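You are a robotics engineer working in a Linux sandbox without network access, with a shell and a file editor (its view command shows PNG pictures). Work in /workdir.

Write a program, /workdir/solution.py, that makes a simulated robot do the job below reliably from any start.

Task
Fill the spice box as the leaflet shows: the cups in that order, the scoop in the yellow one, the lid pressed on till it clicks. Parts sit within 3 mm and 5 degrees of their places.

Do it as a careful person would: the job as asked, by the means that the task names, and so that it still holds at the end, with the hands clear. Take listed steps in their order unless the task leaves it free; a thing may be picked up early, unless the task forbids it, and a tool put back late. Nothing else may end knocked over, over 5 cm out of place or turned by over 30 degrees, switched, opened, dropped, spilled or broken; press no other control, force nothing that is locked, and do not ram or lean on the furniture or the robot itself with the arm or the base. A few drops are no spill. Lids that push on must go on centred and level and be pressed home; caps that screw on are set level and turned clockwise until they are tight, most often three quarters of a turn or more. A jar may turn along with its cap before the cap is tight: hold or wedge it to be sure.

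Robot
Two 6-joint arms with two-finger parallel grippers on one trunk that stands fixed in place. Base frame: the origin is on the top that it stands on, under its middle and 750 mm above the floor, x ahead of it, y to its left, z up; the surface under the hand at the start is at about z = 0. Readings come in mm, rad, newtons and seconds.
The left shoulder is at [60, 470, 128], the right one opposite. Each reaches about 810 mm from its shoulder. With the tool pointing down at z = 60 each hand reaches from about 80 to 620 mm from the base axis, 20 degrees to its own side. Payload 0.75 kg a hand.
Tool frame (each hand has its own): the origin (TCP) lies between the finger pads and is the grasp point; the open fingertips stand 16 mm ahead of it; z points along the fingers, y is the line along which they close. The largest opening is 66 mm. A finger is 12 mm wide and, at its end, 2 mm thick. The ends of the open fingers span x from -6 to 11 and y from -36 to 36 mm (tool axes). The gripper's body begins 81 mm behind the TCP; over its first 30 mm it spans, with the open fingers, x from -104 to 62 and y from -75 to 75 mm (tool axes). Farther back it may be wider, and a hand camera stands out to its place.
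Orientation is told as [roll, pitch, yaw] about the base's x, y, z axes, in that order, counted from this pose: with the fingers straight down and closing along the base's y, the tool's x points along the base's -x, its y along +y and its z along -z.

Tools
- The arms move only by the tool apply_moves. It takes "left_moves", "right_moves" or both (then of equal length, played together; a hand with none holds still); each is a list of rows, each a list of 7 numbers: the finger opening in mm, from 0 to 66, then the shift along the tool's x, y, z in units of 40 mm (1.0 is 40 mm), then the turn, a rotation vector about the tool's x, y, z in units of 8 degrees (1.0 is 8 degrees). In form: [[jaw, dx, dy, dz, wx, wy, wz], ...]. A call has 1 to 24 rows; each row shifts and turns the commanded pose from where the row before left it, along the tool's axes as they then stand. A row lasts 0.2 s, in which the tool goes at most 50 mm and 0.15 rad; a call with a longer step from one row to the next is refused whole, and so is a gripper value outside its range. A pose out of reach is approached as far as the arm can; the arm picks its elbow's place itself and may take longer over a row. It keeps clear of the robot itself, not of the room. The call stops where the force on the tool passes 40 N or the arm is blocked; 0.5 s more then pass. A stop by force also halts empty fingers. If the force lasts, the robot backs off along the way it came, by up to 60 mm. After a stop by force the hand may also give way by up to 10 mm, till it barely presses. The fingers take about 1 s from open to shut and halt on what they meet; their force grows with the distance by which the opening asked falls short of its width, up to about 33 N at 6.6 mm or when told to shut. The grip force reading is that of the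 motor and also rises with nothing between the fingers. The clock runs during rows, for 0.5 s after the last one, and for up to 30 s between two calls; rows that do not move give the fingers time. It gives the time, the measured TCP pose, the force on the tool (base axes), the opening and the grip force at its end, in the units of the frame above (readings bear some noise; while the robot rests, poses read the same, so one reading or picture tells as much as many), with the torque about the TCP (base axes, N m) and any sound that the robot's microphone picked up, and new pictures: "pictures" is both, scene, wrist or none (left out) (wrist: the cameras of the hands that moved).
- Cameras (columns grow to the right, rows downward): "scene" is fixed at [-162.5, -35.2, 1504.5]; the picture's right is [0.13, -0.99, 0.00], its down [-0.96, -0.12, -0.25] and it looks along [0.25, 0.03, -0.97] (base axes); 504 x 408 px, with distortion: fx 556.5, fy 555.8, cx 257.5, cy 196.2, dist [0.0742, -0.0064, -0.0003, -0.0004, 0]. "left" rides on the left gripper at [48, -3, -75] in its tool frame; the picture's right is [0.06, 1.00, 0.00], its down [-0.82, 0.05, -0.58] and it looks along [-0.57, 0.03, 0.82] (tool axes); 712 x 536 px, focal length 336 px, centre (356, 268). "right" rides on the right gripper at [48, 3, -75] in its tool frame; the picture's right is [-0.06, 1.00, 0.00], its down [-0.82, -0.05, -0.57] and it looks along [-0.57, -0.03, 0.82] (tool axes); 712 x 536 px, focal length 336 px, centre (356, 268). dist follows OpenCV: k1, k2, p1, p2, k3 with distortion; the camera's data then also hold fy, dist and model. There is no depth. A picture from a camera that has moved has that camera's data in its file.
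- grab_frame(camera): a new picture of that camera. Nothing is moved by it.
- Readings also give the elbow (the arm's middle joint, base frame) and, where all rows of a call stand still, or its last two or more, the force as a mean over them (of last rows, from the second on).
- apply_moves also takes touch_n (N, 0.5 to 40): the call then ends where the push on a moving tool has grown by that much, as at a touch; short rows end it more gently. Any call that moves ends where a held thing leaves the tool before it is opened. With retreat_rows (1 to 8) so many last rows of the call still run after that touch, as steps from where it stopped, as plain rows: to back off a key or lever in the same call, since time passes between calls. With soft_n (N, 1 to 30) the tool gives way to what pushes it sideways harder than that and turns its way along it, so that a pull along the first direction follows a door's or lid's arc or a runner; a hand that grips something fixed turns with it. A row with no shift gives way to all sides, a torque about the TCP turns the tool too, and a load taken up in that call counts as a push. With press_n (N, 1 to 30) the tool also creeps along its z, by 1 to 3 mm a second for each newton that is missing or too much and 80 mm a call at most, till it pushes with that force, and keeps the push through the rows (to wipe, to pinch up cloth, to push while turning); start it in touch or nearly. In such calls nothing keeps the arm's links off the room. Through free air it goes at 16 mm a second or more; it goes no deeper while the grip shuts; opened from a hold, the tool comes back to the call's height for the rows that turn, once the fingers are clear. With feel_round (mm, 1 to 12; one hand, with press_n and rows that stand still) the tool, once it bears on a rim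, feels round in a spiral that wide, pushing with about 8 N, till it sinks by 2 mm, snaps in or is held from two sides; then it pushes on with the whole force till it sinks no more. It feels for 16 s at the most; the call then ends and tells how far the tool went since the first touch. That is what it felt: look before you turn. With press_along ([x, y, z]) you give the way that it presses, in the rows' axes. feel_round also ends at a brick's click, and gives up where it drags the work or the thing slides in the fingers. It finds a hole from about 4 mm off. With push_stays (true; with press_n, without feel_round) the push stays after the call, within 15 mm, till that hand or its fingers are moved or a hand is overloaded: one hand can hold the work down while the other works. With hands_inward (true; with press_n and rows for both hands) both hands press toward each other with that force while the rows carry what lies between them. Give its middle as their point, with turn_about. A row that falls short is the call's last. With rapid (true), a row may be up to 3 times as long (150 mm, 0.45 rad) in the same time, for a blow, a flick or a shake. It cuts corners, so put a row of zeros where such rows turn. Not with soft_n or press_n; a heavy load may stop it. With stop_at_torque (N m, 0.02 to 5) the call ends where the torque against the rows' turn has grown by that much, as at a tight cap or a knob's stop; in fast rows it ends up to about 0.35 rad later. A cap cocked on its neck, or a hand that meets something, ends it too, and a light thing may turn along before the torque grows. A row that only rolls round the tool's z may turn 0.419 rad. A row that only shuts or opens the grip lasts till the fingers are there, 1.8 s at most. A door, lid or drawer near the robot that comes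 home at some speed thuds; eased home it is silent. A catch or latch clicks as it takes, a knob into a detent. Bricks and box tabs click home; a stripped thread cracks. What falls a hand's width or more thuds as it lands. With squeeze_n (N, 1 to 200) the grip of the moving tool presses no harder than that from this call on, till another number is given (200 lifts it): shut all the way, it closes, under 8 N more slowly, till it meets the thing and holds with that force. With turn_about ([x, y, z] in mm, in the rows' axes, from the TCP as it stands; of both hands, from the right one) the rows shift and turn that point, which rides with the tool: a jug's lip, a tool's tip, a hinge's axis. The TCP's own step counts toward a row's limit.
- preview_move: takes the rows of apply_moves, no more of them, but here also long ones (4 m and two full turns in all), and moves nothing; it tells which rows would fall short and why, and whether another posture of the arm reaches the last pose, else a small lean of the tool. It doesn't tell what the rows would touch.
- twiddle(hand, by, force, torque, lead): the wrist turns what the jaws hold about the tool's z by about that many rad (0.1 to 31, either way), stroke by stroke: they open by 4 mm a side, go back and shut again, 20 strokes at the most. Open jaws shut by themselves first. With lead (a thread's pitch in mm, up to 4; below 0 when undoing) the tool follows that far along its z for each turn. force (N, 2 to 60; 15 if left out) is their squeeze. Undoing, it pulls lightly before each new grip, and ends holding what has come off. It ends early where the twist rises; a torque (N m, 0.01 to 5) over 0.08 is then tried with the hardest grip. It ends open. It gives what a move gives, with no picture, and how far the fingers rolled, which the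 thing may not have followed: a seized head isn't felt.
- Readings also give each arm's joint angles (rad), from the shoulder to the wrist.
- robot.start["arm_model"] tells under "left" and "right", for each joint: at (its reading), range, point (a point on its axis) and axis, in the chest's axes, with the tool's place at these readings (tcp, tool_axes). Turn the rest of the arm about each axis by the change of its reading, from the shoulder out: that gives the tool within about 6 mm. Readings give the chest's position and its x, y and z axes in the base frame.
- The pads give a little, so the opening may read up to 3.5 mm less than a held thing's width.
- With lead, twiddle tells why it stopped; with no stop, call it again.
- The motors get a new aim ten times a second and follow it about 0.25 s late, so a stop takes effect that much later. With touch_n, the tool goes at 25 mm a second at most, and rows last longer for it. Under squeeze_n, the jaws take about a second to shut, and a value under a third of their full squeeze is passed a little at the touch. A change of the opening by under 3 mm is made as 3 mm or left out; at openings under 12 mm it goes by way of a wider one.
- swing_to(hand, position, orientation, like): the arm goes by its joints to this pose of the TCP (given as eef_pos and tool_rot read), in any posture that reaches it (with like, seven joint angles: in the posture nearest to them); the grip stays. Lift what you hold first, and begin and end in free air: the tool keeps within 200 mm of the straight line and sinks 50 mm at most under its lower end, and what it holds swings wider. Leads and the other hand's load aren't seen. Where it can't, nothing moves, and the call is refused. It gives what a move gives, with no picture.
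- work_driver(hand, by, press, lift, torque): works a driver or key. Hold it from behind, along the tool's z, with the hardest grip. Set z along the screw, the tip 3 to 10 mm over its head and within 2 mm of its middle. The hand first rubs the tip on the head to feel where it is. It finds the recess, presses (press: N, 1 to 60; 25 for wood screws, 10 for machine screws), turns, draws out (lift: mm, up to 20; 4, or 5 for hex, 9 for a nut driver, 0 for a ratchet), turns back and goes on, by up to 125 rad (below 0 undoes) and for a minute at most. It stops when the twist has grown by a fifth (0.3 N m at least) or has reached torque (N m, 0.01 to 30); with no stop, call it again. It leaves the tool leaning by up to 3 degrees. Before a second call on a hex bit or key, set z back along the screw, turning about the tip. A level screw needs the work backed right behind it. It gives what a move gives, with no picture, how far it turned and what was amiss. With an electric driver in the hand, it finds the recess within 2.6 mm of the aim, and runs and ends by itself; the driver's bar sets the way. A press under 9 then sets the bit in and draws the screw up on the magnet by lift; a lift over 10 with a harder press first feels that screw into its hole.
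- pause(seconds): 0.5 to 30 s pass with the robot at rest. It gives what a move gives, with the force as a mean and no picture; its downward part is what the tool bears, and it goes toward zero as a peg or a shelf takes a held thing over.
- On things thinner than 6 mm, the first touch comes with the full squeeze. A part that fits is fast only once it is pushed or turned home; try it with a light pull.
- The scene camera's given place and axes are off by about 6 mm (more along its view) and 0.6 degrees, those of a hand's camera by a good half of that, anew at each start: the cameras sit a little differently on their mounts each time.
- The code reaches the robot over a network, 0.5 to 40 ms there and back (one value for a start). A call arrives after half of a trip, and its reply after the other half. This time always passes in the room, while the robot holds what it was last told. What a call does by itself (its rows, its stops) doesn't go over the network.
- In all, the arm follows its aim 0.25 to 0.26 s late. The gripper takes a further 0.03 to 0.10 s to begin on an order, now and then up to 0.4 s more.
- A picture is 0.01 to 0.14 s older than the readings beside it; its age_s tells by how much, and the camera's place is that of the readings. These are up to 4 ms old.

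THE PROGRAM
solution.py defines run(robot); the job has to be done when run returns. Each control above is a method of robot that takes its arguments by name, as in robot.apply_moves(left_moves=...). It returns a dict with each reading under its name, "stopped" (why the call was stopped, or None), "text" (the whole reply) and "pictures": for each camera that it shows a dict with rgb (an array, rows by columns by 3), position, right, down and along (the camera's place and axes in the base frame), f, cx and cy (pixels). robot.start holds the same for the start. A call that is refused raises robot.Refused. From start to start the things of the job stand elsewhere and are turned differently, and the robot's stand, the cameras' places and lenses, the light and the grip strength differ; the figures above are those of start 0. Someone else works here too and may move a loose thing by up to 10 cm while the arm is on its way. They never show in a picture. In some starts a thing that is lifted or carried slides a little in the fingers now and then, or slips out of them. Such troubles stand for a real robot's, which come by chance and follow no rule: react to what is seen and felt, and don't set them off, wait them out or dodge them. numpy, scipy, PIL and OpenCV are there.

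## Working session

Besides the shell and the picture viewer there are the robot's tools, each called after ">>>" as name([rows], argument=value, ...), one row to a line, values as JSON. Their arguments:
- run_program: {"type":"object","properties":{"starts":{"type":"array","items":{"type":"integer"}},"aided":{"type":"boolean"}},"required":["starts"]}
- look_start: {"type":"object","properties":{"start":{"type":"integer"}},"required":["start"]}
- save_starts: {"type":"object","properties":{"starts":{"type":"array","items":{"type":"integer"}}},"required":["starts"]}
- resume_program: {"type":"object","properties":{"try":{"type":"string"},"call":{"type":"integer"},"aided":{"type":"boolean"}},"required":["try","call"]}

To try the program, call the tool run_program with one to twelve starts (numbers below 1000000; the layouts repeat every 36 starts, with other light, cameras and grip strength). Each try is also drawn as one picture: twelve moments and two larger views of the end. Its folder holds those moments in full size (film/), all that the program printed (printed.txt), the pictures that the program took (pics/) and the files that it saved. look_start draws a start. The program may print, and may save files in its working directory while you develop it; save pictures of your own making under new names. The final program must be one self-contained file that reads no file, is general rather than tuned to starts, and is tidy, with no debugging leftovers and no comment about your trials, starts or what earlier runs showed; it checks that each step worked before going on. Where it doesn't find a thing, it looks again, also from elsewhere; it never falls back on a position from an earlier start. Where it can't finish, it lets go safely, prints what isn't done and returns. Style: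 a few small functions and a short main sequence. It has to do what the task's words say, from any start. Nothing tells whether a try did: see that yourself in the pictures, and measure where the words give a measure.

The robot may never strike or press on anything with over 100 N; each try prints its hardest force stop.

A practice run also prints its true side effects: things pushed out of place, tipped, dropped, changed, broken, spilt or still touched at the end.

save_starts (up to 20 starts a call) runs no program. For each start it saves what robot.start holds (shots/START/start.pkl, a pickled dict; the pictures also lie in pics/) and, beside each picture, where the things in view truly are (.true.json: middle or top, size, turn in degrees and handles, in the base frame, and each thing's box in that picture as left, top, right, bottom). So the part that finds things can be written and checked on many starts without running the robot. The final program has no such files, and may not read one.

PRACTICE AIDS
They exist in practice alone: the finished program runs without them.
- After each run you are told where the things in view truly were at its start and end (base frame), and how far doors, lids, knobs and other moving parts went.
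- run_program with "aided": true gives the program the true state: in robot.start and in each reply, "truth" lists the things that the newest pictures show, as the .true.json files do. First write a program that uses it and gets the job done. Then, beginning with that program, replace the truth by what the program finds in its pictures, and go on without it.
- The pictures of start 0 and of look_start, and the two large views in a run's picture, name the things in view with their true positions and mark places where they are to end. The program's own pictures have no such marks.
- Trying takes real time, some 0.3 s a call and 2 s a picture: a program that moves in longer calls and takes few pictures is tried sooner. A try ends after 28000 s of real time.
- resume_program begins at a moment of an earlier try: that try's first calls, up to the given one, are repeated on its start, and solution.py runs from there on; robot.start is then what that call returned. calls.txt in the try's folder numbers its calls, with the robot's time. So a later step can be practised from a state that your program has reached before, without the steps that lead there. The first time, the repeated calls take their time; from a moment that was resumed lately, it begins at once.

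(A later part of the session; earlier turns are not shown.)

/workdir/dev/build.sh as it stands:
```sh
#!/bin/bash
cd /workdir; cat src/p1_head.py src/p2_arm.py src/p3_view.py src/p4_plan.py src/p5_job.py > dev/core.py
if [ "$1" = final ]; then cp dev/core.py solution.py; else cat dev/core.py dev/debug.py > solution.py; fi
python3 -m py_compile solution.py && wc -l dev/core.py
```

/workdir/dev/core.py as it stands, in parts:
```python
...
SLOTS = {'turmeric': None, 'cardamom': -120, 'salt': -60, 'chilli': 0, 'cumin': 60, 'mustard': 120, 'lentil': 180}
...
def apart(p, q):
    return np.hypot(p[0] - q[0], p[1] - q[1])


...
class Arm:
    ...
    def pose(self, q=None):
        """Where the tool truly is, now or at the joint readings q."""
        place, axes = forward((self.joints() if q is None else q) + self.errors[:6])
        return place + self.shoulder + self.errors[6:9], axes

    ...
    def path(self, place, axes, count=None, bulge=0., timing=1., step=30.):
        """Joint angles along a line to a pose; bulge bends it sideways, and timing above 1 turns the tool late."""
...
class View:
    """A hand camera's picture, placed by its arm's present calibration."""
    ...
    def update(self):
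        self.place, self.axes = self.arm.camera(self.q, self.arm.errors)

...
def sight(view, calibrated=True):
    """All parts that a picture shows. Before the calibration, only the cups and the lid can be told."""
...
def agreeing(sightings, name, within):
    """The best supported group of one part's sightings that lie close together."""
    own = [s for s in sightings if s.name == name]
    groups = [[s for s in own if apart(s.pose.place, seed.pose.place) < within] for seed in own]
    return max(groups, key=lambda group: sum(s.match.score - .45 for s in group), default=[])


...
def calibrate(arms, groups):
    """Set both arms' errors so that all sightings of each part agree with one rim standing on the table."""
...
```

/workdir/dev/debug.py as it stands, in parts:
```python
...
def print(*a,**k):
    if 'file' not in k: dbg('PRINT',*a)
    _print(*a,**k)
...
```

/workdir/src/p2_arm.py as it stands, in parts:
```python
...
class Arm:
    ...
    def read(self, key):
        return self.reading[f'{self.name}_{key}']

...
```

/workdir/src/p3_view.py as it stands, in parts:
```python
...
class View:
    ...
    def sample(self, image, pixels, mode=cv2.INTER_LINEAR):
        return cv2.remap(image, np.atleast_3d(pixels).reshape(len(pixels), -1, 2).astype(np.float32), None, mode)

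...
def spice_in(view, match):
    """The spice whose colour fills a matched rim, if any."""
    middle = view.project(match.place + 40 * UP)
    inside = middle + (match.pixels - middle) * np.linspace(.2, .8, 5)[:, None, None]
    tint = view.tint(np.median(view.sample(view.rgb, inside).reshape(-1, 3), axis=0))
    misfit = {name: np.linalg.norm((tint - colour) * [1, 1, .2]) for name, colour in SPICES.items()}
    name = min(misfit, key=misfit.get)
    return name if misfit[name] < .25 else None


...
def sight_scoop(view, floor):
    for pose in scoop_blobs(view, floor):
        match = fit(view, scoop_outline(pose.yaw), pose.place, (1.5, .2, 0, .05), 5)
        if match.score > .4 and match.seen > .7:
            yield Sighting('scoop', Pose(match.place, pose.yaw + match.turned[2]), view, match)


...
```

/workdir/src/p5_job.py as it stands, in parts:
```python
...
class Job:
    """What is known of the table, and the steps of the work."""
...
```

```bash
cd /workdir; cat src/p4_plan.py src/p5_job.py; cat dev/debug.py
```

```text
# ---------------------------------------------------------------- planning

Grasp = namedtuple('Grasp', 'arm kind lean flip')
Plan = namedtuple('Plan', 'cost grasp pick_yaw put_yaw target')

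OPENING = {'cup': 66., 'scoop': 24., 'lid': 48.}
TIP_HEIGHT = {'cup': 29., 'scoop': 1.5, 'lid': 21.5}      # of the fingertips above a held part's foot
CARRY_HEIGHT = {'cup': 66., 'scoop': 68., 'lid': 66.}     # of a carried part's foot
# The camera mast and the arms' bases, as upright cylinders (x, y, radius, height).
ROBOT = [(0, 0, 48, 70), (0, 0, 34, 2000), (60, 470, 108, 60), (60, -470, 108, 60), (60, 470, 65, 400), (60, -470, 65, 400)]


def grasp_pose(grasp, place, yaw):
    """The tool's pose on a part with its foot at place. Cups are held off centre, to clear their neighbours."""
    slant = np.tan(grasp.lean)
    ahead = {'cup': 3 if grasp.flip else -2 - 9 * slant, 'scoop': -8 if grasp.flip else 8, 'lid': -5 * slant}
    tips = place + ahead[grasp.kind] * heading(yaw) + (TIP_HEIGHT[grasp.kind] + 4 * slant) * UP
    axes = tool_axes(yaw, grasp.lean)
    return tips - 16 * axes[:, 2], axes


def hand_points(opening):
    """Corners of the fingers, the camera and the gripper's body, in tool axes."""
    pad = opening / 2
    half = [(x, pad + y, z) for y, z, xs in ((3, 16, (-7, 7)), (18, -8, (-10, 12)), (45, -28, (-15, 20))) for x in xs]
    half += [(70, 20, -62)] + [(x, y, -81) for x in (-104, -50, 5, 62) for y in (0, 40, 75)]
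    return np.array(half + [(x, -y, z) for x, y, z in half], float)


def strain(arm, place, axes, hand, obstacles, back):
    """How awkward a tool pose is: 0 with room to spare; above about 10 something is at its limit or touches."""
    q, points = arm.solve(place, axes), place + hand @ axes.T
    level = np.hypot(points[:, :1] - obstacles[:, 0], points[:, 1:2] - obstacles[:, 1]) - obstacles[:, 2]
    clearance = np.maximum(level, points[:, 2:] - obstacles[:, 3]).min()
    elbow_out = arm.side * np.sin(q[0]) * (300 * np.sin(q[1]) - 25)
    behind = (points[:, 0] - .577 * points[:, 2]).max() - max(back, place[0] - 10)      # toward the leaning leaflet
    stretch = np.linalg.norm(place - HAND * axes[:, 2] - arm.shoulder)
    excess = [(stretch - 580) / 5, (abs(q[5]) - 2.75) / .05, (q[4] - 2.) / .04, (.6 - q[4]) / .05,
              (elbow_out - 90) / 6, (20 - clearance) / 6, behind / 12]
    return (np.maximum(excess, 0) ** 2).sum() + 100 * (stretch > 599)


def best_yaw(grasp, pose, obstacles, back):
    """The least awkward way to stand on a part at pose and to lift it from there: (cost, yaw)."""
    yaws = np.radians(np.arange(0, 360, 15)) if pose.yaw is None else [pose.yaw + grasp.flip]
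    hand, choices = hand_points(OPENING[grasp.kind]), []
    for yaw in yaws:
        low = grasp_pose(grasp, pose.place, yaw)
        high = grasp_pose(grasp, at_height(pose.place, CARRY_HEIGHT[grasp.kind]), yaw)
        cost = max(strain(grasp.arm, *tool, hand, obstacles, back) for tool in (low, high))
        choices.append((cost + .05 * abs(grasp.arm.solve(*low)[5]), yaw))
    return min(choices)


def direct_plan(arms, kind, source, target, obstacles, back):
    """The best way for one arm to take a part from source to target."""
    plans = []
    flips = (0,) if source.yaw is None and target.yaw is None else (0, np.pi)
    for arm, lean, flip in product(arms, np.radians([0, 12, 24]), flips):
        if max(apart(source.place, arm.shoulder), apart(target.place, arm.shoulder)) < 590 + HAND * np.sin(lean):
            grasp = Grasp(arm, kind, lean, flip)
            (pick, pick_yaw), (put, put_yaw) = (best_yaw(grasp, pose, obstacles, back) for pose in (source, target))
            plans.append(Plan(pick + put + 6 * lean + .4 * flip * (kind == 'cup'), grasp, pick_yaw, put_yaw, target))
    return min(plans, key=lambda plan: plan.cost, default=Plan(np.inf, None, 0, 0, target))


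def free_spots(kind, obstacles, box):
    """Clear places on the table, between the robot and the leaflet, where a part may be parked."""
    room = SIZE[kind][0]
    for x, y in product(np.arange(60 + room, box[0] + 110 - room, 35), box[1] + np.arange(-315, 316, 35)):
        if (np.hypot(x - obstacles[:, 0], y - obstacles[:, 1]) - obstacles[:, 2]).min() > room + (15 if kind == 'lid' else 30):
            yield np.array([x, y, 0.])


def best_route(arm, place, axes, obstacles, back, load=None):
    """A path to a pose that keeps the hand clear, and a load of this radius from passing over things."""
    hand, routes = hand_points(66), []
    for bulge, timing in product((0, 40, -40, 90, -90), (1, 3, 1 / 3)):
        cost = abs(bulge) / 60 + .3 * (timing != 1)
        for q in arm.path(place, axes, 14, bulge, timing):
            point, its_axes = arm.pose(q)
            cost += strain(arm, point, its_axes, hand, obstacles, back) / 3
            if load:
                cost += (np.hypot(*(obstacles[:, :2] - point[:2]).T) < obstacles[:, 2] + load + 10).sum()
        routes.append((cost, bulge, timing))
    return arm.path(place, axes, None, *min(routes)[1:])


# ---------------------------------------------------------------- the job

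# Survey poses of an arm, in degrees and mm: its bearing inward, the wrist's reach, the camera's bearing, the lean.
SURVEY = [(15, 290, -60, 20), (15, 290, 90, 20), (15, 420, 115, 0), (15, 420, -25, 20),
          (45, 420, 5, 20), (45, 420, 145, 0), (45, 290, 120, 20), (45, 290, -30, 20),
          (70, 290, -5, 20), (70, 290, 145, 20), (70, 420, 170, 0), (70, 420, 30, 20)]
REST = (5, 330, 5, 0)
PARTS = [*SLOTS, 'scoop', 'lid']


def lookout(arm, bearing, reach, yaw, lean):
    """The tool's pose for a line of SURVEY."""
    axes = tool_axes(-arm.side * np.radians(yaw), np.radians(lean))
    wrist = at_height(arm.shoulder, 250 + HAND) + reach * heading(-arm.side * np.radians(bearing))
    return wrist + HAND * axes[:, 2], axes


def slot(name):
    """A part's pose in the filled box, from the middle of the box's foot; ring cups face that middle."""
    seat = SEAT[kind_of(name)] * UP
    if SLOTS.get(name) is None:
        return Pose(seat, SCOOP_YAW if name == 'scoop' else None)
    bearing = np.radians(SLOTS[name])
    return Pose(seat + RING_RADIUS * heading(bearing), bearing + np.pi)


class Job:
    """What is known of the table, and the steps of the work."""

    def __init__(self, robot):
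        self.arms = [Arm(robot, 'left'), Arm(robot, 'right')]
        self.at_work = set(self.arms)      # arms that are away from their rest
        self.loose = {}                    # poses of the box and of the parts outside it
        self.seated = {}                   # poses of the parts in the box, from its middle

    # -- getting about

    @property
    def box(self):
        return self.loose['box'].place

    def obstacles(self, *but):
        parts = [(*pose.place[:2], *SIZE[kind_of(name)]) for name, pose in self.loose.items() if name not in but]
        return np.array(ROBOT + parts, float)

    def back(self):
        """The x that the hands keep in front of; the leaflet stands behind it."""
        return self.box[0] + 110 if 'box' in self.loose else np.inf

    def clear(self, arm):
        """Lift an empty hand over everything on the table."""
        lacking = 105 - arm.pose()[0][2]
        if lacking > 10:
            arm.rise(lacking)
        if arm.read('finger_gap') < 64:
            arm.grip(66)
        arm.renew_aim()

    def rest(self, arm):
        if arm in self.at_work:
            self.clear(arm)
            arm.follow(best_route(arm, *lookout(arm, *REST), self.obstacles(), self.back()))
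            self.at_work.discard(arm)

    def travel(self, arm, place, axes):
        """Take an empty hand to a pose, with the other arm out of the way."""
        for other in self.at_work - {arm}:
            self.rest(other)
        self.at_work.add(arm)
        self.clear(arm)
        arm.follow(best_route(arm, place, axes, self.obstacles(), self.back()), wait=2)

    # -- finding things

    def note(self, sightings):
        """Take the poses of loose parts from sightings; gives the names that were seen."""
        seen = set()
        for name in {s.name for s in sightings} - set(self.seated):
            group = agreeing(sightings, name, 6)
            best = max(group, key=lambda s: s.match.score * s.match.seen / np.linalg.norm(s.view.place - s.pose.place))
            if best.match.score > .6 or len(group) > 1 or name == 'scoop':
                self.loose[name] = Pose(at_height(best.pose.place, 0), best.pose.yaw)
                seen.add(name)
        return seen

    def survey(self):
        """Look over the table with both hands, calibrate the arms by those pictures and find the parts."""
        views = []
        for arm in self.arms:
            for line in SURVEY:
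                self.travel(arm, *lookout(arm, *line))
                views.append(arm.look())
        for calibrated in (False, True):
            sightings = [s for view in views for s in sight(view, calibrated)]
            groups = [agreeing(sightings, name, 8 if calibrated else 70) for name in (*SLOTS, 'lid', 'box')]
            if sum(len(group) > 2 for group in groups) < 4:
                raise Trouble('too few parts in sight to calibrate by')
            calibrate(self.arms, [group for group in groups if len(group) > 1])
            for view in views:
                view.update()
        self.note([s for view in views for s in sight(view)])

    def search(self, name):
        """Look for a part from the survey poses, beginning near where it was last."""
        last = self.loose.pop(name, Pose(np.array([250., 0., 0.]), None)).place
        lookouts = [(arm, *lookout(arm, *line)) for arm in self.arms for line in SURVEY]
        for arm, place, axes in sorted(lookouts, key=lambda l: apart(l[1] - 60 * l[2][:, 0], last)):
            self.travel(arm, place, axes)
            if name in self.note(sight(arm.look())):
                return
        raise Trouble(f'the {name} is nowhere to be seen')

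    def find_box(self, view):
        """The box's place in a close picture, by its rim and the cups in it."""
        cups = [('cup', pose.place) for name, pose in self.seated.items() if name in SLOTS]
        match = fit(view, outline(('box', np.zeros(3)), *cups), self.box, (2.5, 1, .002, 0), 14)
        if match.score < .35:
            raise Trouble('the box is not where it was')
        self.loose['box'] = Pose(at_height(match.place, 0), None)
        return match.place

    def inspect(self, view, name):
        """Measure anew where the parts in the box sit; the named one has to be seen there."""
        middle = self.find_box(view)
        rim = fit(view, outline(('box', np.zeros(3))), middle, (1, .3, 0, 0), 5)
        middle = rim.place if rim.score > .4 else middle
        for part, pose in list(self.seated.items()):
            if part == 'scoop':
                found = [s.pose for s in sight_scoop(view, middle[2] + SEAT['scoop']) if apart(s.pose.place, middle) < 12]
            else:
                match = fit(view, outline(('cup', np.zeros(3))), middle + pose.place, (1.5, .3, 0, 0), 10)
                found = [Pose(match.place, pose.yaw)] if match.score > .5 and match.seen > .45 else []
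            if found:
                self.seated[part] = Pose(at_height(found[0].place - middle, pose.place[2]), found[0].yaw)
            elif part == name:
                del self.seated[name]
                raise Trouble(f'the {name} is not in its place')

    def off_by(self, name):
        """How far a seated part is from its slot, as a share of what is allowed."""
        pose, goal = self.seated[name], slot(name)
        return max(apart(pose.place, goal.place) / 3, abs(wrap(pose.yaw - goal.yaw)) / np.radians(5) if name == 'scoop' else 0)

    # -- handling

    def pose_of(self, name):
        if name in self.seated:
            return Pose(self.box + self.seated[name].place, self.seated[name].yaw)
        return self.loose[name]

    def plan(self, name):
        """How to take a part to its slot, or to a free spot first where no arm can do both ends well."""
        kind, source, target = kind_of(name), self.pose_of(name), Pose(self.box + slot(name).place, slot(name).yaw)
        obstacles = self.obstacles(name, *['box'] * (apart(source.place, self.box) < 89))
        best = direct_plan(self.arms, kind, source, target, self.obstacles(name, 'box'), self.back())
        total = best.cost
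        if total > 12 and name not in self.seated:
            for place in free_spots(kind, self.obstacles(name), self.box):
                spot = Pose(place, target.yaw if kind == 'scoop' else None)
                first = direct_plan(self.arms, kind, source, spot, obstacles, self.back())
                cost = first.cost + 8 + (apart(place, source.place) + apart(place, target.place)) / 200
                if cost < total:
                    cost += direct_plan(self.arms, kind, spot, target, self.obstacles(name, 'box'), self.back()).cost
                    best, total = (first, cost) if cost < total else (best, total)
        if total > 100:
            raise Trouble(f'the {name} is out of reach')
        return best

    def look_again(self, arm, name):
        """Check a part's pose from close by; gives how far it was off."""
        before, view = self.pose_of(name), arm.look()
        if name in self.seated:
            self.inspect(view, name)
        elif name not in self.note(sight(view)):
            self.search(name)
            return np.inf
        after = self.pose_of(name)
        return apart(before.place, after.place) + (20 * abs(wrap(after.yaw - before.yaw)) if name == 'scoop' else 0)

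    def pick(self, name, plan):
        """Grip a part and lift it; gives its foot in tool axes, or None if it wasn't where the plan had it."""
        grasp, arm = plan.grasp, plan.grasp.arm

        def stance(back_off):
            pose = self.pose_of(name)
            place, axes = grasp_pose(grasp, pose.place, plan.pick_yaw if pose.yaw is None else pose.yaw + grasp.flip)
            return place - back_off * axes[:, 2], axes

        self.travel(arm, *stance(110 - stance(0)[0][2]))
        if self.look_again(arm, name) > 15:
            return None
        arm.move(*stance(SIZE[grasp.kind][1] - TIP_HEIGHT[grasp.kind] + 14), step=14)
        if self.look_again(arm, name) > 5:
            return None
        narrow = {'cup': 61, 'scoop': 20}[grasp.kind] if name in self.seated else OPENING[grasp.kind]
        if narrow < 66:
            arm.grip(narrow)
        arm.trim(*stance(SIZE[grasp.kind][1] - TIP_HEIGHT[grasp.kind] + 8), level=.8 if name in self.seated else 1.5, high=3)
        arm.move(*stance(0), step=5)
        arm.trim(*stance(0), level=1.2, high=1 if name == 'scoop' else 1.5)
        foot = self.pose_of(name).place
        arm.grip(0, SQUEEZE)
        if abs(arm.read('finger_gap') - GRIP_WIDTH[grasp.kind]) > 2.5:
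            raise Trouble(f'the fingers missed the {name}')
        arm.held_width = arm.read('finger_gap')
        place, axes = arm.pose()
        return (foot - place) @ axes * [1, 0, 1]

    def held(self, view, kind, foot):
        """The held part's foot (tool axes) and its tilt, as the picture shows them; hides the part in the view."""
        place, axes = view.arm.pose(view.q)
        if kind == 'scoop':
            return foot, np.zeros(3)
        shape = outline((kind, np.zeros(3)))
        match = fit(view, shape, place + axes @ foot, (2, 3, .06, 0), 20)
        if match.score < .35:
            raise Trouble(f'the {kind} is not as it should be in the fingers')
        if kind == 'cup':
            body = np.vstack([shape.points, shape.points * [1, 1, 0]]) * [1.08, 1.08, 1]
            view.hide(match.place + body @ turn(match.turned).T)
        return (match.place - place) @ axes, match.turned

    def line_up(self, arm, kind, foot, goal, level, high):
        """Bring a held part level and its foot to goal (from the box's middle), by eye; gives the foot anew."""
        for _ in range(4):
            view = arm.look()
            foot, tilt = self.held(view, kind, foot)
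            target = self.find_box(view) + goal
            place, axes = arm.pose()
            miss, tipped = target - place - axes @ foot, np.linalg.norm(tilt) > .035
            if np.linalg.norm(tilt) > .25:
                raise Trouble(f'the {kind} hangs crooked in the fingers')
            if tipped:
                axes = turn(-tilt) @ axes
                arm.move(target - axes @ foot, axes, 6, touching=goal[2] < 46)
            arm.trim(target - axes @ foot, axes, level, high, foot, touching=goal[2] < 46)
            if np.hypot(*miss[:2]) < 3.5 and not tipped:
                break
        return foot

    def foot_height(self, arm, foot):
        place, axes = arm.pose()
        return (place + axes @ foot)[2]

    def dip_start(self, arm, goal, depth):
        """The point so far above goal (from the box's middle) from which a dip comes down on it."""
        out = at_height(self.box + goal - arm.shoulder, 0)
        return goal + depth * (UP + out * (arm.shoulder[2] - goal[2] - depth / 2) / (out @ out))

    def roomiest(self, name):
        """The place near a ring cup's slot that leaves most room to the wall and to the cups around."""
        goal = slot(name).place
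        others = np.array([pose.place[:2] for part, pose in self.seated.items() if part != name]).reshape(-1, 2)

        def merit(shift):
            place = goal[:2] + shift
            room = min(58.5 - np.hypot(*place), *(np.hypot(*(others - place).T) - 56), 1.2)
            return room - .25 * np.hypot(*shift)

        return goal + at_height(max(product(np.arange(-2, 2.1, .25), repeat=2), key=merit), 0)

    def seat_cup(self, arm, name, foot):
        goal = slot(name).place
        entry = at_height(self.roomiest(name), 44)
        for wiggle in (0, 1, -1, 0):
            if self.foot_height(arm, foot) < 40:
                break
            start = self.dip_start(arm, entry + .8 * wiggle * np.cross(UP, goal) / RING_RADIUS, 11)
            foot = self.line_up(arm, 'cup', foot, start, .6, 2.5)
            arm.dip(self.foot_height(arm, foot) - 33)
            foot, tilt = self.held(arm.look(), 'cup', foot)
            if self.foot_height(arm, foot) > 40 or np.linalg.norm(tilt) > .08:
                arm.rise(57 - self.foot_height(arm, foot), 8)
        if self.foot_height(arm, foot) > 40:
            raise Trouble(f'the {name} does not go in')
        arm.rise(9 - self.foot_height(arm, foot), 5)
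        foot = self.line_up(arm, 'cup', foot, self.dip_start(arm, goal, 4), .6, 2.5)
        self.set_down(arm, foot, goal[2], 59)

    def seat_scoop(self, arm, name, foot):
        goal = slot(name).place
        self.line_up(arm, 'scoop', foot, at_height(goal, 54), .8, 3)
        place, axes = arm.pose()
        place = self.box + self.dip_start(arm, goal, 5) - axes @ foot
        arm.move(place, axes, 5)
        arm.trim(place, axes, .6, 2, foot)
        self.set_down(arm, foot, goal[2], 16)

    def set_down(self, arm, foot, floor, opening):
        """Lower a part the last bit onto what is at height floor, and let go."""
        for _ in range(3):
            above = self.foot_height(arm, foot) - floor
            if above < 1 or arm.read('force')[2] > 9:
                break
            arm.dip(above + 1)
        arm.grip(opening)

    def close_lid(self, arm, name, foot):
        """Set the lid on the box, centred and level, and press till it clicks."""
        for _ in range(3):
            foot = self.line_up(arm, 'lid', foot, self.dip_start(arm, 46 * UP, 9), .6, 2.5)
            place, axes = arm.pose()
            heard = arm.dip(self.foot_height(arm, foot) - 41)
            place = self.box + SEAT['lid'] * UP - axes @ foot
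            for depth in range(0, 30, 4):
                if 'snap' in heard or 'click' in heard or arm.read('force')[2] > 30:
                    break
                heard += arm.follow([arm.solve(place - depth * UP, axes)], 3, touching=True)
            arm.follow([arm.solve(*arm.pose()) - arm.lead[0] + arm.lead.mean(0)], 2, touching=True)
            if 'snap' in heard or 'click' in heard:
                arm.grip(OPENING['lid'])
                return
            arm.rise(58 - self.foot_height(arm, foot), 8)
        raise Trouble('the lid does not click')

    def transfer(self, name):
        """One go at taking a part to its slot, or nearer to it."""
        kind, plan = kind_of(name), self.plan(name)
        arm, foot = plan.grasp.arm, self.pick(name, plan)
        if foot is None:
            return
        was_seated = self.seated.pop(name, None)
        if was_seated:
            self.loose[name] = Pose(self.box + was_seated.place, was_seated.yaw)
        to_box = apart(plan.target.place, self.box) < 89
        if was_seated:
            arm.rise(4, 4)
        else:
            arm.rise(CARRY_HEIGHT[kind] - self.foot_height(arm, foot))
            axes = tool_axes(plan.put_yaw, plan.grasp.lean)
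            place = at_height(plan.target.place, CARRY_HEIGHT[kind]) - axes @ foot
            arm.follow(best_route(arm, place, axes, self.obstacles(name), self.back(), SIZE[kind][0]))
            arm.rise((56 if to_box else 6) - self.foot_height(arm, foot), 10)
        if not to_box:
            self.set_down(arm, foot, 0, OPENING[kind])
            self.loose[name] = plan.target
            return
        {'cup': self.seat_cup, 'scoop': self.seat_scoop, 'lid': self.close_lid}[kind](arm, name, foot)
        del self.loose[name]
        self.seated[name] = slot(name)
        self.clear(arm)
        if name != 'lid':
            self.inspect(arm.look(), name)

    def recover(self, name):
        """After trouble: put down what a hand still holds, and note where a dropped part will be."""
        for arm in self.at_work:
            if arm.held_width is not None:
                axes = arm.pose()[1]
                arm.rise(max(0, 112 - arm.pose()[0][2]))
                spot = min(free_spots(kind_of(name), self.obstacles(name), self.box),
                           key=lambda p: apart(p, arm.pose()[0]) + 3 * max(0, apart(p, arm.shoulder) - 520))
                arm.move(at_height(spot, 112), axes)
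                arm.rise(TIP_HEIGHT[kind_of(name)] + 16 - arm.pose()[0][2], 8)
                arm.grip(OPENING[kind_of(name)])
            elif arm.opening == 0:
                arm.grip(GRIP_WIDTH[kind_of(name)] + 5)
            else:
                continue
            if name not in self.seated:
                self.loose[name] = Pose(at_height(arm.pose()[0], 0), 0. if name == 'scoop' else None)
            self.clear(arm)
            if name not in self.note(sight(arm.look())) | set(self.seated):
                self.search(name)

    def put_in(self, name):
        """Go on until a part sits in its slot."""
        for attempt in range(12):
            try:
                for needed in ('box', name):
                    if needed not in {**self.loose, **self.seated}:
                        self.search(needed)
                self.transfer(name)
            except Trouble as trouble:
                print(f'{name}: {trouble}')
                self.recover(name)
            if name in self.seated and self.off_by(name) < (.5 if attempt < 2 else .75):
                return
        raise Trouble(f'the {name} could not be put in its place')


SQUEEZE = 20
GRIP_WIDTH = {'cup': 54.6, 'scoop': 7.2, 'lid': 23.}


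def run(robot):
    job, to_do = Job(robot), list(PARTS)
    try:
        job.survey()
        while to_do:
            job.put_in(to_do[0])
            to_do.pop(0)
    except (Trouble, robot.Refused) as trouble:
        print(f'Stopped: {trouble}. Not done: {", ".join(to_do)}.')
    for arm in job.arms:
        job.rest(arm)


# ================================================================ development only
import pickle, traceback, functools, os
np.set_printoptions(precision=2,suppress=True,linewidth=220)
_OUT=open('out.txt','w'); _S={'t':0,'n':0,'truth':{},'depth':0,'views':[]}
def dbg(*a): print('%4.0f #%d'%(_S['t'],_S['n']),' '*_S['depth'],*a,file=_OUT,flush=True)
_print=print
def print(*a,**k):
    if 'file' not in k: dbg('PRINT',*a)
    _print(*a,**k)
class _Robot:
    def __init__(s,r): s.r=r; s.start=r.start; s.Refused=r.Refused; s.take(r.start)
    def take(s,o):
        _S['t']=o.get('t',_S['t'])
        for t in o.get('truth') or []: _S['truth'][t['name'].replace('spice ','').replace('box lid','lid').replace(' cup','')]=t
    def __getattr__(s,k):
        def f(**a):
            o=getattr(s.r,k)(**a); _S['n']+=1; s.take(o)
            for key in('stopped','heard'):
                if o.get(key): dbg('!!',key,o[key])
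            for key in o:
                if 'reach' in key or 'short' in key: dbg('!!',key,o[key])
            return o
        return f
def _wrap(owner,name,show,always=False):
    g=owner if isinstance(owner,dict) else None
    f=g[name] if g else getattr(owner,name)
    @functools.wraps(f)
    def w(*a,**k):
        if always: dbg('>',name,*[x for x in a if isinstance(x,str)])
        _S['depth']+=always
        try: r=f(*a,**k)
        finally: _S['depth']-=always
        if show:
            m=show(r,*a,**k)
            if m: dbg(name,*m)
        return r
    if g: g[name]=w
    else: setattr(owner,name,w)
def _T(n):
    t=_S['truth'].get(n); return None if t is None else np.array([*t['centre'][:2],t['centre'][2]-SIZE[kind_of(n)][1]/2])
def _rel():
    b=_T('box'); o=[]
    for n in PARTS:
        if _T(n) is not None and b is not None and apart(_T(n),b)<89: o.append('%s%s%s'%(n[:4],(_T(n)-b-slot(n).place).round(1),'' if not _S['truth'][n]['tilt'] else 't%d'%_S['truth'][n]['tilt'])+(' yaw %d'%_S['truth'][n]['yaw'] if n=='scoop' else ''))
    return ' '.join(o)
def _look(v,arm):
    _S['views'].append(dict(n=_S['n'],arm=arm.name,errors=arm.errors.copy(),gap=arm.read('finger_gap'),pic={k:x for k,x in arm.reading['pictures'][arm.name].items() if k!='rgb'},truth=dict(_S['truth']),fits=[],t=_S['t']))
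    v.log=_S['views'][-1]; return ['view',len(_S['views'])-1,arm.name]
def _fit(m,view,shape,place,spread,reach=8):
    if hasattr(view,'log') and len(view.log['fits'])<80: view.log['fits'].append((shape,place,spread,reach,m))
    if reach in(14,20,10) and spread[0]<3 or reach==5 and spread[1]==.3: return [len(shape.points),'reach',reach,'at',m.place,'shift',m.place-place,'tilt',np.degrees(m.turned).round(1),'score %.2f seen %.2f'%(m.score,m.seen)]
def _follow(r,arm,path,wait=1,touching=False):
    e=arm.pose()[0]-arm.pose(path[-1])[0]
    return [arm.name[0],len(path),arm.pose()[0].round(1),'e',(about_z(-arm.joints()[0])@e).round(1),'F',arm.read('force'),'gap',arm.read('finger_gap')]
_wrap(Arm,'look',_look); _wrap(globals(),'fit',_fit); _wrap(Arm,'follow',_follow)
_wrap(Arm,'grip',lambda r,a,*x:[x,'gap',a.read('finger_gap'),a.read('grasp_force'),a.pose()[0].round(1),'F',a.read('force')])
_wrap(globals(),'calibrate',lambda r,arms,g:[{x[0].name:len(x) for x in g}]+['\n      %s %s %s %s'%(a.name,np.degrees(a.errors[:6]).round(2),a.errors[6:12].round(1),np.degrees(a.errors[12:]).round(2)) for a in arms])
_wrap(Job,'note',lambda r,j,s:['%s%s'%(n[:4],(j.loose[n].place-(_T(n) if _T(n) is not None else 0))[:2].round(1))+(' yaw %.1f/%s'%(np.degrees(j.loose[n].yaw),_S['truth'].get(n,{}).get('yaw')) if n=='scoop' else '') for n in r] or ['nothing'])
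_wrap(Job,'plan',lambda p,j,n:[n,'cost %.1f'%p.cost,p.grasp.arm.name,'lean',round(np.degrees(p.grasp.lean)),'flip',p.grasp.flip>0,'yaws',np.degrees([p.pick_yaw,p.put_yaw]).round(),'from',j.pose_of(n).place.round(),'to',p.target.place.round()])
_wrap(Job,'inspect',lambda r,j,v,n:[' '.join('%s%s'%(k[:4],(p.place-slot(k).place)[:2].round(1))+(' yaw %.1f'%np.degrees(p.yaw) if k=='scoop' else '') for k,p in j.seated.items()),'\n           TRUE',_rel()])
for _n in('put_in','pick','line_up','search','recover','set_down','close_lid','survey'): _wrap(Job,_n,None,True)
_run=run
def run(robot):
    r=_Robot(robot)
    try: _run(r)
    except Exception: dbg(traceback.format_exc()); raise
    finally:
        dbg('END',_rel())
        for v in _S['views']: v['fits']=[(tuple(s),p,sp,re,tuple(m)) for s,p,sp,re,m in v['fits']]
        pickle.dump(dict(start=robot.start,views=_S['views']),open('log.pkl','wb'))
```

```bash
cd /workdir; cat dev/c4.py; python3 - <<'E'
import re
p='src/p3_view.py'; s=open(p).read()
s=s.replace("""    inside = middle + (match.pixels - middle) * np.linspace(.2, .8, 5)[:, None, None]
    tint = view.tint(np.median(view.sample(view.rgb, inside).reshape(-1, 3), axis=0))
""","""    inside = middle + (match.pixels - middle) * np.linspace(.2, .8, 5)[:, None, None]
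    free = view.sample(view.free, inside, cv2.INTER_NEAREST) > 0
    if free.mean() < .6:
        return None
    tint = view.tint(np.median(view.sample(view.rgb, inside)[free], axis=0))
""")
s=s.replace("if match.score > .4 and match.seen > .7:","if match.score > .53 and match.seen > .7:")
open(p,'w').write(s)
E
dev/build.sh; time python3 dev/c4.py 2>&1 | tail -40
```

```text
import sys,pickle,time,types; sys.path.insert(0,'/workdir/dev')
from core import *
np.set_printoptions(precision=2,suppress=True,linewidth=200)
for st in(1,14):
    L=pickle.load(open(f'/workdir/runs/007_start{st}/log.pkl','rb')); S=L[0][1]
    job=Job(types.SimpleNamespace(start=S)); arms={a.name:a for a in job.arms}
    T={t['name'].replace('spice ','').replace('box lid','lid').replace(' cup',''):t for t in S['truth']}
    views=[View(arms[r['hand']],r['pictures'][r['hand']],66) for tag,r in [x for x in L[1:] if x[0]=='rand'][::3]]; t0=time.time()
    for calibrated in (False, True):
        sightings = [s for view in views for s in sight(view, calibrated)]
        groups = [agreeing(sightings, name, 8 if calibrated else 70) for name in (*SLOTS, 'lid', 'box')]
        print([len(g) for g in groups],len(sightings),time.time()-t0)
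        calibrate(job.arms, [group for group in groups if len(group) > 1])
        for v in views: v.update()
        for a in job.arms: print(np.degrees(a.errors[:6]),a.errors[6:12],np.degrees(a.errors[12:]))
    ss=[s for view in views for s in sight(view)]; job.note(ss); print(time.time()-t0)
    print({n:(p.place[:2]-T[n]['centre'][:2]).round(1).tolist() for n,p in job.loose.items()})
    print([(s.pose.place[:2].round(1).tolist(),round(np.degrees(s.pose.yaw),1),round(s.match.score,2)) for s in ss if s.name=='scoop'],T['scoop'])
    print('false',[(s.name,s.pose.place.round().tolist(),round(s.match.score,2)) for s in ss if apart(s.pose.place,T[s.name]['centre'])>10])
1028 dev/core.py
[6, 6, 2, 4, 4, 4, 10, 15, 0] 57 6.19145131111145
[-2.13  0.74 -0.58  5.01 -0.61 -5.11] [-1.69  0.59  0.46 -3.03  4.01  0.14] [-0.24 -0.08 -0.08]
[-0.92 -0.16  0.09  2.37  1.48  1.37] [ 1.69 -0.59 -1.12 -0.62  1.57  4.01] [-0.22  0.03  0.  ]
[6, 6, 2, 4, 4, 5, 10, 15, 14] 80 15.032631158828735
[-1.98  0.79 -0.6   4.96 -0.63 -5.03] [-2.12 -0.12  0.69 -3.19  3.93  0.24] [-0.28 -0.07 -0.08]
[-0.96 -0.05  0.13  2.4   1.41  1.37] [ 2.12  0.12 -0.99 -0.78  1.77  3.63] [-0.18  0.01 -0.  ]
24.330870389938354
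{'lid': [-2.6, 1.9], 'mustard': [1.6, 1.8], 'salt': [-4.3, 1.1], 'chilli': [0.1, 3.9], 'scoop': [-3.3, 3.3], 'turmeric': [-3.5, 4.1], 'box': [-0.8, 2.6], 'lentil': [-0.6, 1.4], 'cardamom': [0.3, 3.6], 'cumin': [0.7, 3.8]}
[([202.4, -292.2], np.float64(169.1), np.float64(0.63)), ([201.4, -292.0], np.float64(169.5), np.float64(0.69)), ([201.9, -292.8], np.float64(173.2), np.float64(0.67)), ([201.3, -291.7], np.float64(169.0), np.float64(0.81)), ([201.7, -291.7], np.float64(169.3), np.float64(0.75)), ([202.1, -292.0], np.float64(169.4), np.float64(0.67)), ([202.3, -290.8], np.float64(165.4), np.float64(0.66)), ([201.7, -291.7], np.float64(169.0), np.float64(0.83)), ([202.0, -291.9], np.float64(169.6), np.float64(0.75)), ([201.6, -291.7], np.float64(168.8), np.float64(0.74))] {'name': 'spice scoop', 'centre': [205.0, -295.0, 5.0], 'size': [44.0, 20.0, 10.0], 'yaw': 169.0, 'tilt': 0, 'foot_top_z': [0.0, 11.0]}
false [('box', [339.0, -162.0, -4.0], np.float64(0.54)), ('box', [345.0, -166.0, -3.0], np.float64(0.58)), ('box', [347.0, -192.0, -9.0], np.float64(0.54)), ('cumin', [501.0, -135.0, -1.0], np.float64(0.57))]
[2, 16, 5, 9, 12, 14, 7, 14, 0] 90 5.853014707565308
[-0.09  0.11 -0.15  1.45  0.07 -0.24] [-0.33 -0.92  0.1   3.49 -0.8  -1.52] [0.05 0.02 0.  ]
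[ 0.36  0.   -0.31 -1.15 -0.56 -0.94] [ 0.33  0.92 -0.58  0.5  -3.39 -0.12] [-0.01 -0.13  0.02]
[2, 15, 4, 9, 12, 14, 7, 14, 18] 104 16.308297872543335
[-0.18  0.2  -0.17  1.46  0.07 -0.24] [ 0.14 -1.01  0.32  3.47 -0.76 -1.68] [0.05 0.01 0.  ]
[ 0.38 -0.08 -0.29 -1.16 -0.56 -0.96] [-0.14  1.01 -0.88  0.46 -3.47 -0.05] [-0.01 -0.12  0.02]
27.098859071731567
{'lid': [5.2, 0.3], 'mustard': [3.4, -1.1], 'salt': [4.1, 0.6], 'chilli': [2.1, -0.8], 'scoop': [4.8, -0.3], 'turmeric': [6.1, -0.2], 'box': [3.8, -0.9], 'lentil': [2.1, -0.2], 'cardamom': [3.6, -0.4], 'cumin': [1.8, -0.7]}
[([151.8, -252.3], np.float64(6.3), np.float64(0.72)), ([152.2, -252.9], np.float64(3.9), np.float64(0.7)), ([152.2, -252.1], np.float64(6.1), np.float64(0.65)), ([151.5, -252.4], np.float64(6.3), np.float64(0.61)), ([151.5, -252.9], np.float64(3.6), np.float64(0.61)), ([151.9, -253.0], np.float64(4.6), np.float64(0.69)), ([151.5, -251.9], np.float64(6.8), np.float64(0.66))] {'name': 'spice scoop', 'centre': [147.0, -252.0, 5.0], 'size': [44.0, 20.0, 10.0], 'yaw': 6.0, 'tilt': 0, 'foot_top_z': [0.0, 11.0]}
false [('mustard', [433.0, 252.0, 0.0], np.float64(0.61)), ('salt', [591.0, -43.0, -0.0], np.float64(0.52)), ('cumin', [403.0, -347.0, 0.0], np.float64(0.65))]
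real	0m52.121s
user	1m0.909s
sys	0m4.441s
```

>>> run_program(starts=[1,14,3], aided=true)

```text
start 1: the program crashed; ended at 136 s after 64 calls; force stops 0; side effects: none; picture: runs/010_start1/film.png
truly, at the start (base frame, mm): turmeric cup middle [96.0, -241.0, 20.0], turned -155.0 degrees; chilli cup middle [148.0, 317.0, 20.0], turned 1.0 degrees; salt cup middle [372.0, -365.0, 20.0], turned 90.0 degrees; cardamom cup middle [132.0, 183.0, 20.0], turned 6.0 degrees; lentil cup middle [414.0, 173.0, 20.0], turned 117.0 degrees; mustard cup middle [372.0, 393.0, 20.0], turned 96.0 degrees; cumin cup middle [230.0, 422.0, 20.0], turned 95.0 degrees; spice scoop middle [205.0, -295.0, 5.0], turned 169.0 degrees; spice box lid middle [359.0, -205.0, 18.0], turned -102.0 degrees; spice box middle [310.0, 25.0, 23.0], turned -90.0 degrees; spice box leaflet middle [584.0, 25.0, 133.0], turned -90.0 degrees; rice tin middle [231.0, -490.0, 23.0], turned -90.0 degrees; stew tin middle [361.0, -500.0, 23.0], turned -90.0 degrees
truly, at the end (base frame, mm): turmeric cup middle [96.0, -241.0, 20.0], turned -155.0 degrees; chilli cup middle [148.0, 317.0, 20.0], turned 1.0 degrees; salt cup middle [372.0, -365.0, 20.0], turned 90.0 degrees; cardamom cup middle [132.0, 183.0, 20.0], turned 6.0 degrees; lentil cup middle [414.0, 173.0, 20.0], turned 117.0 degrees; mustard cup middle [372.0, 393.0, 20.0], turned 96.0 degrees; cumin cup middle [230.0, 422.0, 20.0], turned 95.0 degrees; spice scoop middle [205.0, -295.0, 5.0], turned 169.0 degrees; spice box lid middle [359.0, -205.0, 18.0], turned -102.0 degrees; pan lid middle [570.0, 485.0, 106.0], turned -94.0 degrees; clear tub middle [570.0, 485.0, 50.0], turned -94.0 degrees; spice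 box middle [310.0, 25.0, 23.0], turned -90.0 degrees
Traceback (most recent call last):
  File "solution.py", line 1095, in run
    try: _run(r)
         ~~~~^^^
  File "solution.py", line 1023, in run
    job.put_in(to_do[0])
    ~~~~~~~~~~^^^^^^^^^^
  File "solution.py", line 1061, in w
    try: r=f(*a,**k)
           ~^^^^^^^^
  File "solution.py", line 1005, in put_in
    self.transfer(name)
    ~~~~~~~~~~~~~^^^^^^
  File "solution.py", line 950, in transfer
    kind, plan = kind_of(name), self.plan(name)
                                ~~~~~~~~~^^^^^^
  File "solution.py", line 1061, in w
    try: r=f(*a,**k)
           ~^^^^^^^^
  File "solution.py", line 786, in plan
    obstacles = self.obstacles(name, *['box'] * (apart(source.place, self.box) < 89))
                                      ~~~~~~~~^~~~~~~~~~~~~~~~~~~~~~~~~~~~~~~~~~~~~~
TypeError: can't multiply sequence by non-int of type 'numpy.bool'

start 14: the program crashed; ended at 135 s after 64 calls; force stops 0; side effects: none; picture: runs/010_start14/film.png
truly, at the start (base frame, mm): turmeric cup middle [398.0, -348.0, 20.0], turned 180.0 degrees; chilli cup middle [275.0, 312.0, 20.0], turned -178.0 degrees; salt cup middle [116.0, -59.0, 20.0], turned -6.0 degrees; cardamom cup middle [225.0, -126.0, 20.0], turned -169.0 degrees; lentil cup middle [432.0, 252.0, 20.0], turned -19.0 degrees; mustard cup middle [159.0, 124.0, 20.0], turned -12.0 degrees; cumin cup middle [252.0, 202.0, 20.0], turned 84.0 degrees; spice scoop middle [147.0, -252.0, 5.0], turned 6.0 degrees; spice box lid middle [385.0, -210.0, 18.0], turned -90.0 degrees; spice box middle [310.0, 25.0, 23.0], turned -90.0 degrees; spice box leaflet middle [584.0, 25.0, 133.0], turned -90.0 degrees; stew tin middle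 [361.0, -500.0, 23.0], turned -90.0 degrees; rice tin middle [231.0, -490.0, 23.0], turned -90.0 degrees; tiffin lid middle [483.0, -555.0, 18.0], turned -90.0 degrees
truly, at the end (base frame, mm): turmeric cup middle [398.0, -348.0, 20.0], turned 180.0 degrees; chilli cup middle [275.0, 312.0, 20.0], turned -178.0 degrees; salt cup middle [116.0, -59.0, 20.0], turned -6.0 degrees; cardamom cup middle [225.0, -126.0, 20.0], turned -169.0 degrees; lentil cup middle [432.0, 252.0, 20.0], turned -19.0 degrees; mustard cup middle [159.0, 124.0, 20.0], turned -12.0 degrees; cumin cup middle [252.0, 202.0, 20.0], turned 84.0 degrees; spice scoop middle [147.0, -252.0, 5.0], turned 6.0 degrees; spice box lid middle [385.0, -210.0, 18.0], turned -90.0 degrees; pan lid middle [570.0, 485.0, 106.0], turned -94.0 degrees; clear tub middle [570.0, 485.0, 50.0], turned -94.0 degrees; spice box middle [310.0, 25.0, 23.0], turned -90.0 degrees
Traceback (most recent call last):
  File "solution.py", line 1095, in run
    try: _run(r)
         ~~~~^^^
  File "solution.py", line 1023, in run
    job.put_in(to_do[0])
    ~~~~~~~~~~^^^^^^^^^^
  File "solution.py", line 1061, in w
    try: r=f(*a,**k)
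           ~^^^^^^^^
  File "solution.py", line 1005, in put_in
    self.transfer(name)
    ~~~~~~~~~~~~~^^^^^^
  File "solution.py", line 950, in transfer
    kind, plan = kind_of(name), self.plan(name)
                                ~~~~~~~~~^^^^^^
  File "solution.py", line 1061, in w
    try: r=f(*a,**k)
           ~^^^^^^^^
  File "solution.py", line 786, in plan
    obstacles = self.obstacles(name, *['box'] * (apart(source.place, self.box) < 89))
                                      ~~~~~~~~^~~~~~~~~~~~~~~~~~~~~~~~~~~~~~~~~~~~~~
TypeError: can't multiply sequence by non-int of type 'numpy.bool'

start 3: the program crashed; ended at 134 s after 64 calls; force stops 0; side effects: none; picture: runs/010_start3/film.png
truly, at the start (base frame, mm): turmeric cup middle [32.0, -303.0, 20.0], turned 89.0 degrees; chilli cup middle [138.0, 27.0, 20.0], turned 16.0 degrees; salt cup middle [281.0, -173.0, 20.0], turned -70.0 degrees; cardamom cup middle [412.0, 219.0, 20.0], turned -4.0 degrees; lentil cup middle [390.0, 354.0, 20.0], turned 137.0 degrees; mustard cup middle [90.0, 173.0, 20.0], turned 66.0 degrees; cumin cup middle [259.0, 124.0, 20.0], turned 79.0 degrees; spice scoop middle [144.0, -156.0, 5.0], turned -167.0 degrees; spice box lid middle [384.0, -371.0, 18.0], turned -88.0 degrees; spice box middle [311.0, -25.0, 23.0], turned -90.0 degrees; spice box leaflet middle [584.0, -25.0, 133.0], turned -90.0 degrees; stew tin middle [361.0, -550.0, 23.0], turned -90.0 degrees; rice tin middle [231.0, -540.0, 23.0], turned -90.0 degrees; pan lid middle [570.0, 435.0, 106.0], turned -94.0 degrees
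truly, at the end (base frame, mm): turmeric cup middle [32.0, -303.0, 20.0], turned 89.0 degrees; chilli cup middle [138.0, 27.0, 20.0], turned 16.0 degrees; salt cup middle [281.0, -173.0, 20.0], turned -70.0 degrees; cardamom cup middle [412.0, 219.0, 20.0], turned -4.0 degrees; lentil cup middle [390.0, 354.0, 20.0], turned 137.0 degrees; mustard cup middle [90.0, 173.0, 20.0], turned 66.0 degrees; cumin cup middle [259.0, 124.0, 20.0], turned 79.0 degrees; spice scoop middle [144.0, -156.0, 5.0], turned -167.0 degrees; spice box lid middle [384.0, -371.0, 18.0], turned -88.0 degrees; pan lid middle [570.0, 435.0, 106.0], turned -94.0 degrees; clear tub middle [570.0, 435.0, 50.0], turned -94.0 degrees; spice box middle [311.0, -25.0, 23.0], turned -90.0 degrees
Traceback (most recent call last):
  File "solution.py", line 1095, in run
    try: _run(r)
         ~~~~^^^
  File "solution.py", line 1023, in run
    job.put_in(to_do[0])
    ~~~~~~~~~~^^^^^^^^^^
  File "solution.py", line 1061, in w
    try: r=f(*a,**k)
           ~^^^^^^^^
  File "solution.py", line 1005, in put_in
    self.transfer(name)
    ~~~~~~~~~~~~~^^^^^^
  File "solution.py", line 950, in transfer
    kind, plan = kind_of(name), self.plan(name)
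                                ~~~~~~~~~^^^^^^
  File "solution.py", line 1061, in w
    try: r=f(*a,**k)
           ~^^^^^^^^
  File "solution.py", line 786, in plan
    obstacles = self.obstacles(name, *['box'] * (apart(source.place, self.box) < 89))
                                      ~~~~~~~~^~~~~~~~~~~~~~~~~~~~~~~~~~~~~~~~~~~~~~
TypeError: can't multiply sequence by non-int of type 'numpy.bool'
```

```bash
cd /workdir; sed -i "s/\*\['box'\] \* (apart(source.place, self.box) < 89))/'box' if apart(source.place, self.box) < 89 else None)/" src/p5_job.py; dev/build.sh; cat runs/010_start14/out.txt | cut -c1-200 | tail -22
cat > dev/c5.py <<'E'
import sys,pickle,time,types; sys.path.insert(0,'/workdir/dev')
from core import *
np.set_printoptions(precision=2,suppress=True,linewidth=200)
st=14
L=pickle.load(open(f'/workdir/runs/007_start{st}/log.pkl','rb')); S=L[0][1]
job=Job(types.SimpleNamespace(start=S)); arms={a.name:a for a in job.arms}
T={t['name'].replace('spice ','').replace('box lid','lid').replace(' cup',''):t for t in S['truth']}
views=[View(arms[r['hand']],r['pictures'][r['hand']],66) for tag,r in [x for x in L[1:] if x[0]=='rand'][::3]]
for calibrated in (False, True):
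    sightings = [s for view in views for s in sight(view, calibrated)]
    groups = [agreeing(sightings, name, 8 if calibrated else 70) for name in (*SLOTS, 'lid', 'box')]
    calibrate(job.arms, [group for group in groups if len(group) > 1])
    for v in views: v.update()
ims=[]
for s in [s for view in views for s in sight(view)]:
    if apart(s.pose.place,T[s.name]['centre'])>10:
        im=s.view.rgb.copy()
        for p in s.match.pixels: cv2.circle(im,tuple(int(x) for x in p),1,(255,0,255),-1)
        ims.append(im); print(s.name,s.pose.place,s.match.score,s.match.seen,s.view.white)
cv2.imwrite('/workdir/pics/false.png',np.hstack(ims)[:,:,::-1])
E
python3 dev/c5.py
```

```text
1028 dev/core.py
         ~~~~^^^
  File "solution.py", line 1023, in run
    job.put_in(to_do[0])
    ~~~~~~~~~~^^^^^^^^^^
  File "solution.py", line 1061, in w
    try: r=f(*a,**k)
           ~^^^^^^^^
  File "solution.py", line 1005, in put_in
    self.transfer(name)
    ~~~~~~~~~~~~~^^^^^^
  File "solution.py", line 950, in transfer
    kind, plan = kind_of(name), self.plan(name)
                                ~~~~~~~~~^^^^^^
  File "solution.py", line 1061, in w
    try: r=f(*a,**k)
           ~^^^^^^^^
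  File "solution.py", line 786, in plan
    obstacles = self.obstacles(name, *['box'] * (apart(source.place, self.box) < 89))
                                      ~~~~~~~~^~~~~~~~~~~~~~~~~~~~~~~~~~~~~~~~~~~~~~
TypeError: can't multiply sequence by non-int of type 'numpy.bool'

 135 #64  END 
mustard [433.31 251.97   0.47] 0.6127172828366106 0.5208333333333334 [126. 123. 114.]
salt [591.32 -43.38  -0.19] 0.5219948463644397 0.5625 [148. 147. 133.]
cumin [ 403.03 -346.56    0.19] 0.6480474848723432 0.5208333333333334 [148. 147. 133.]
```

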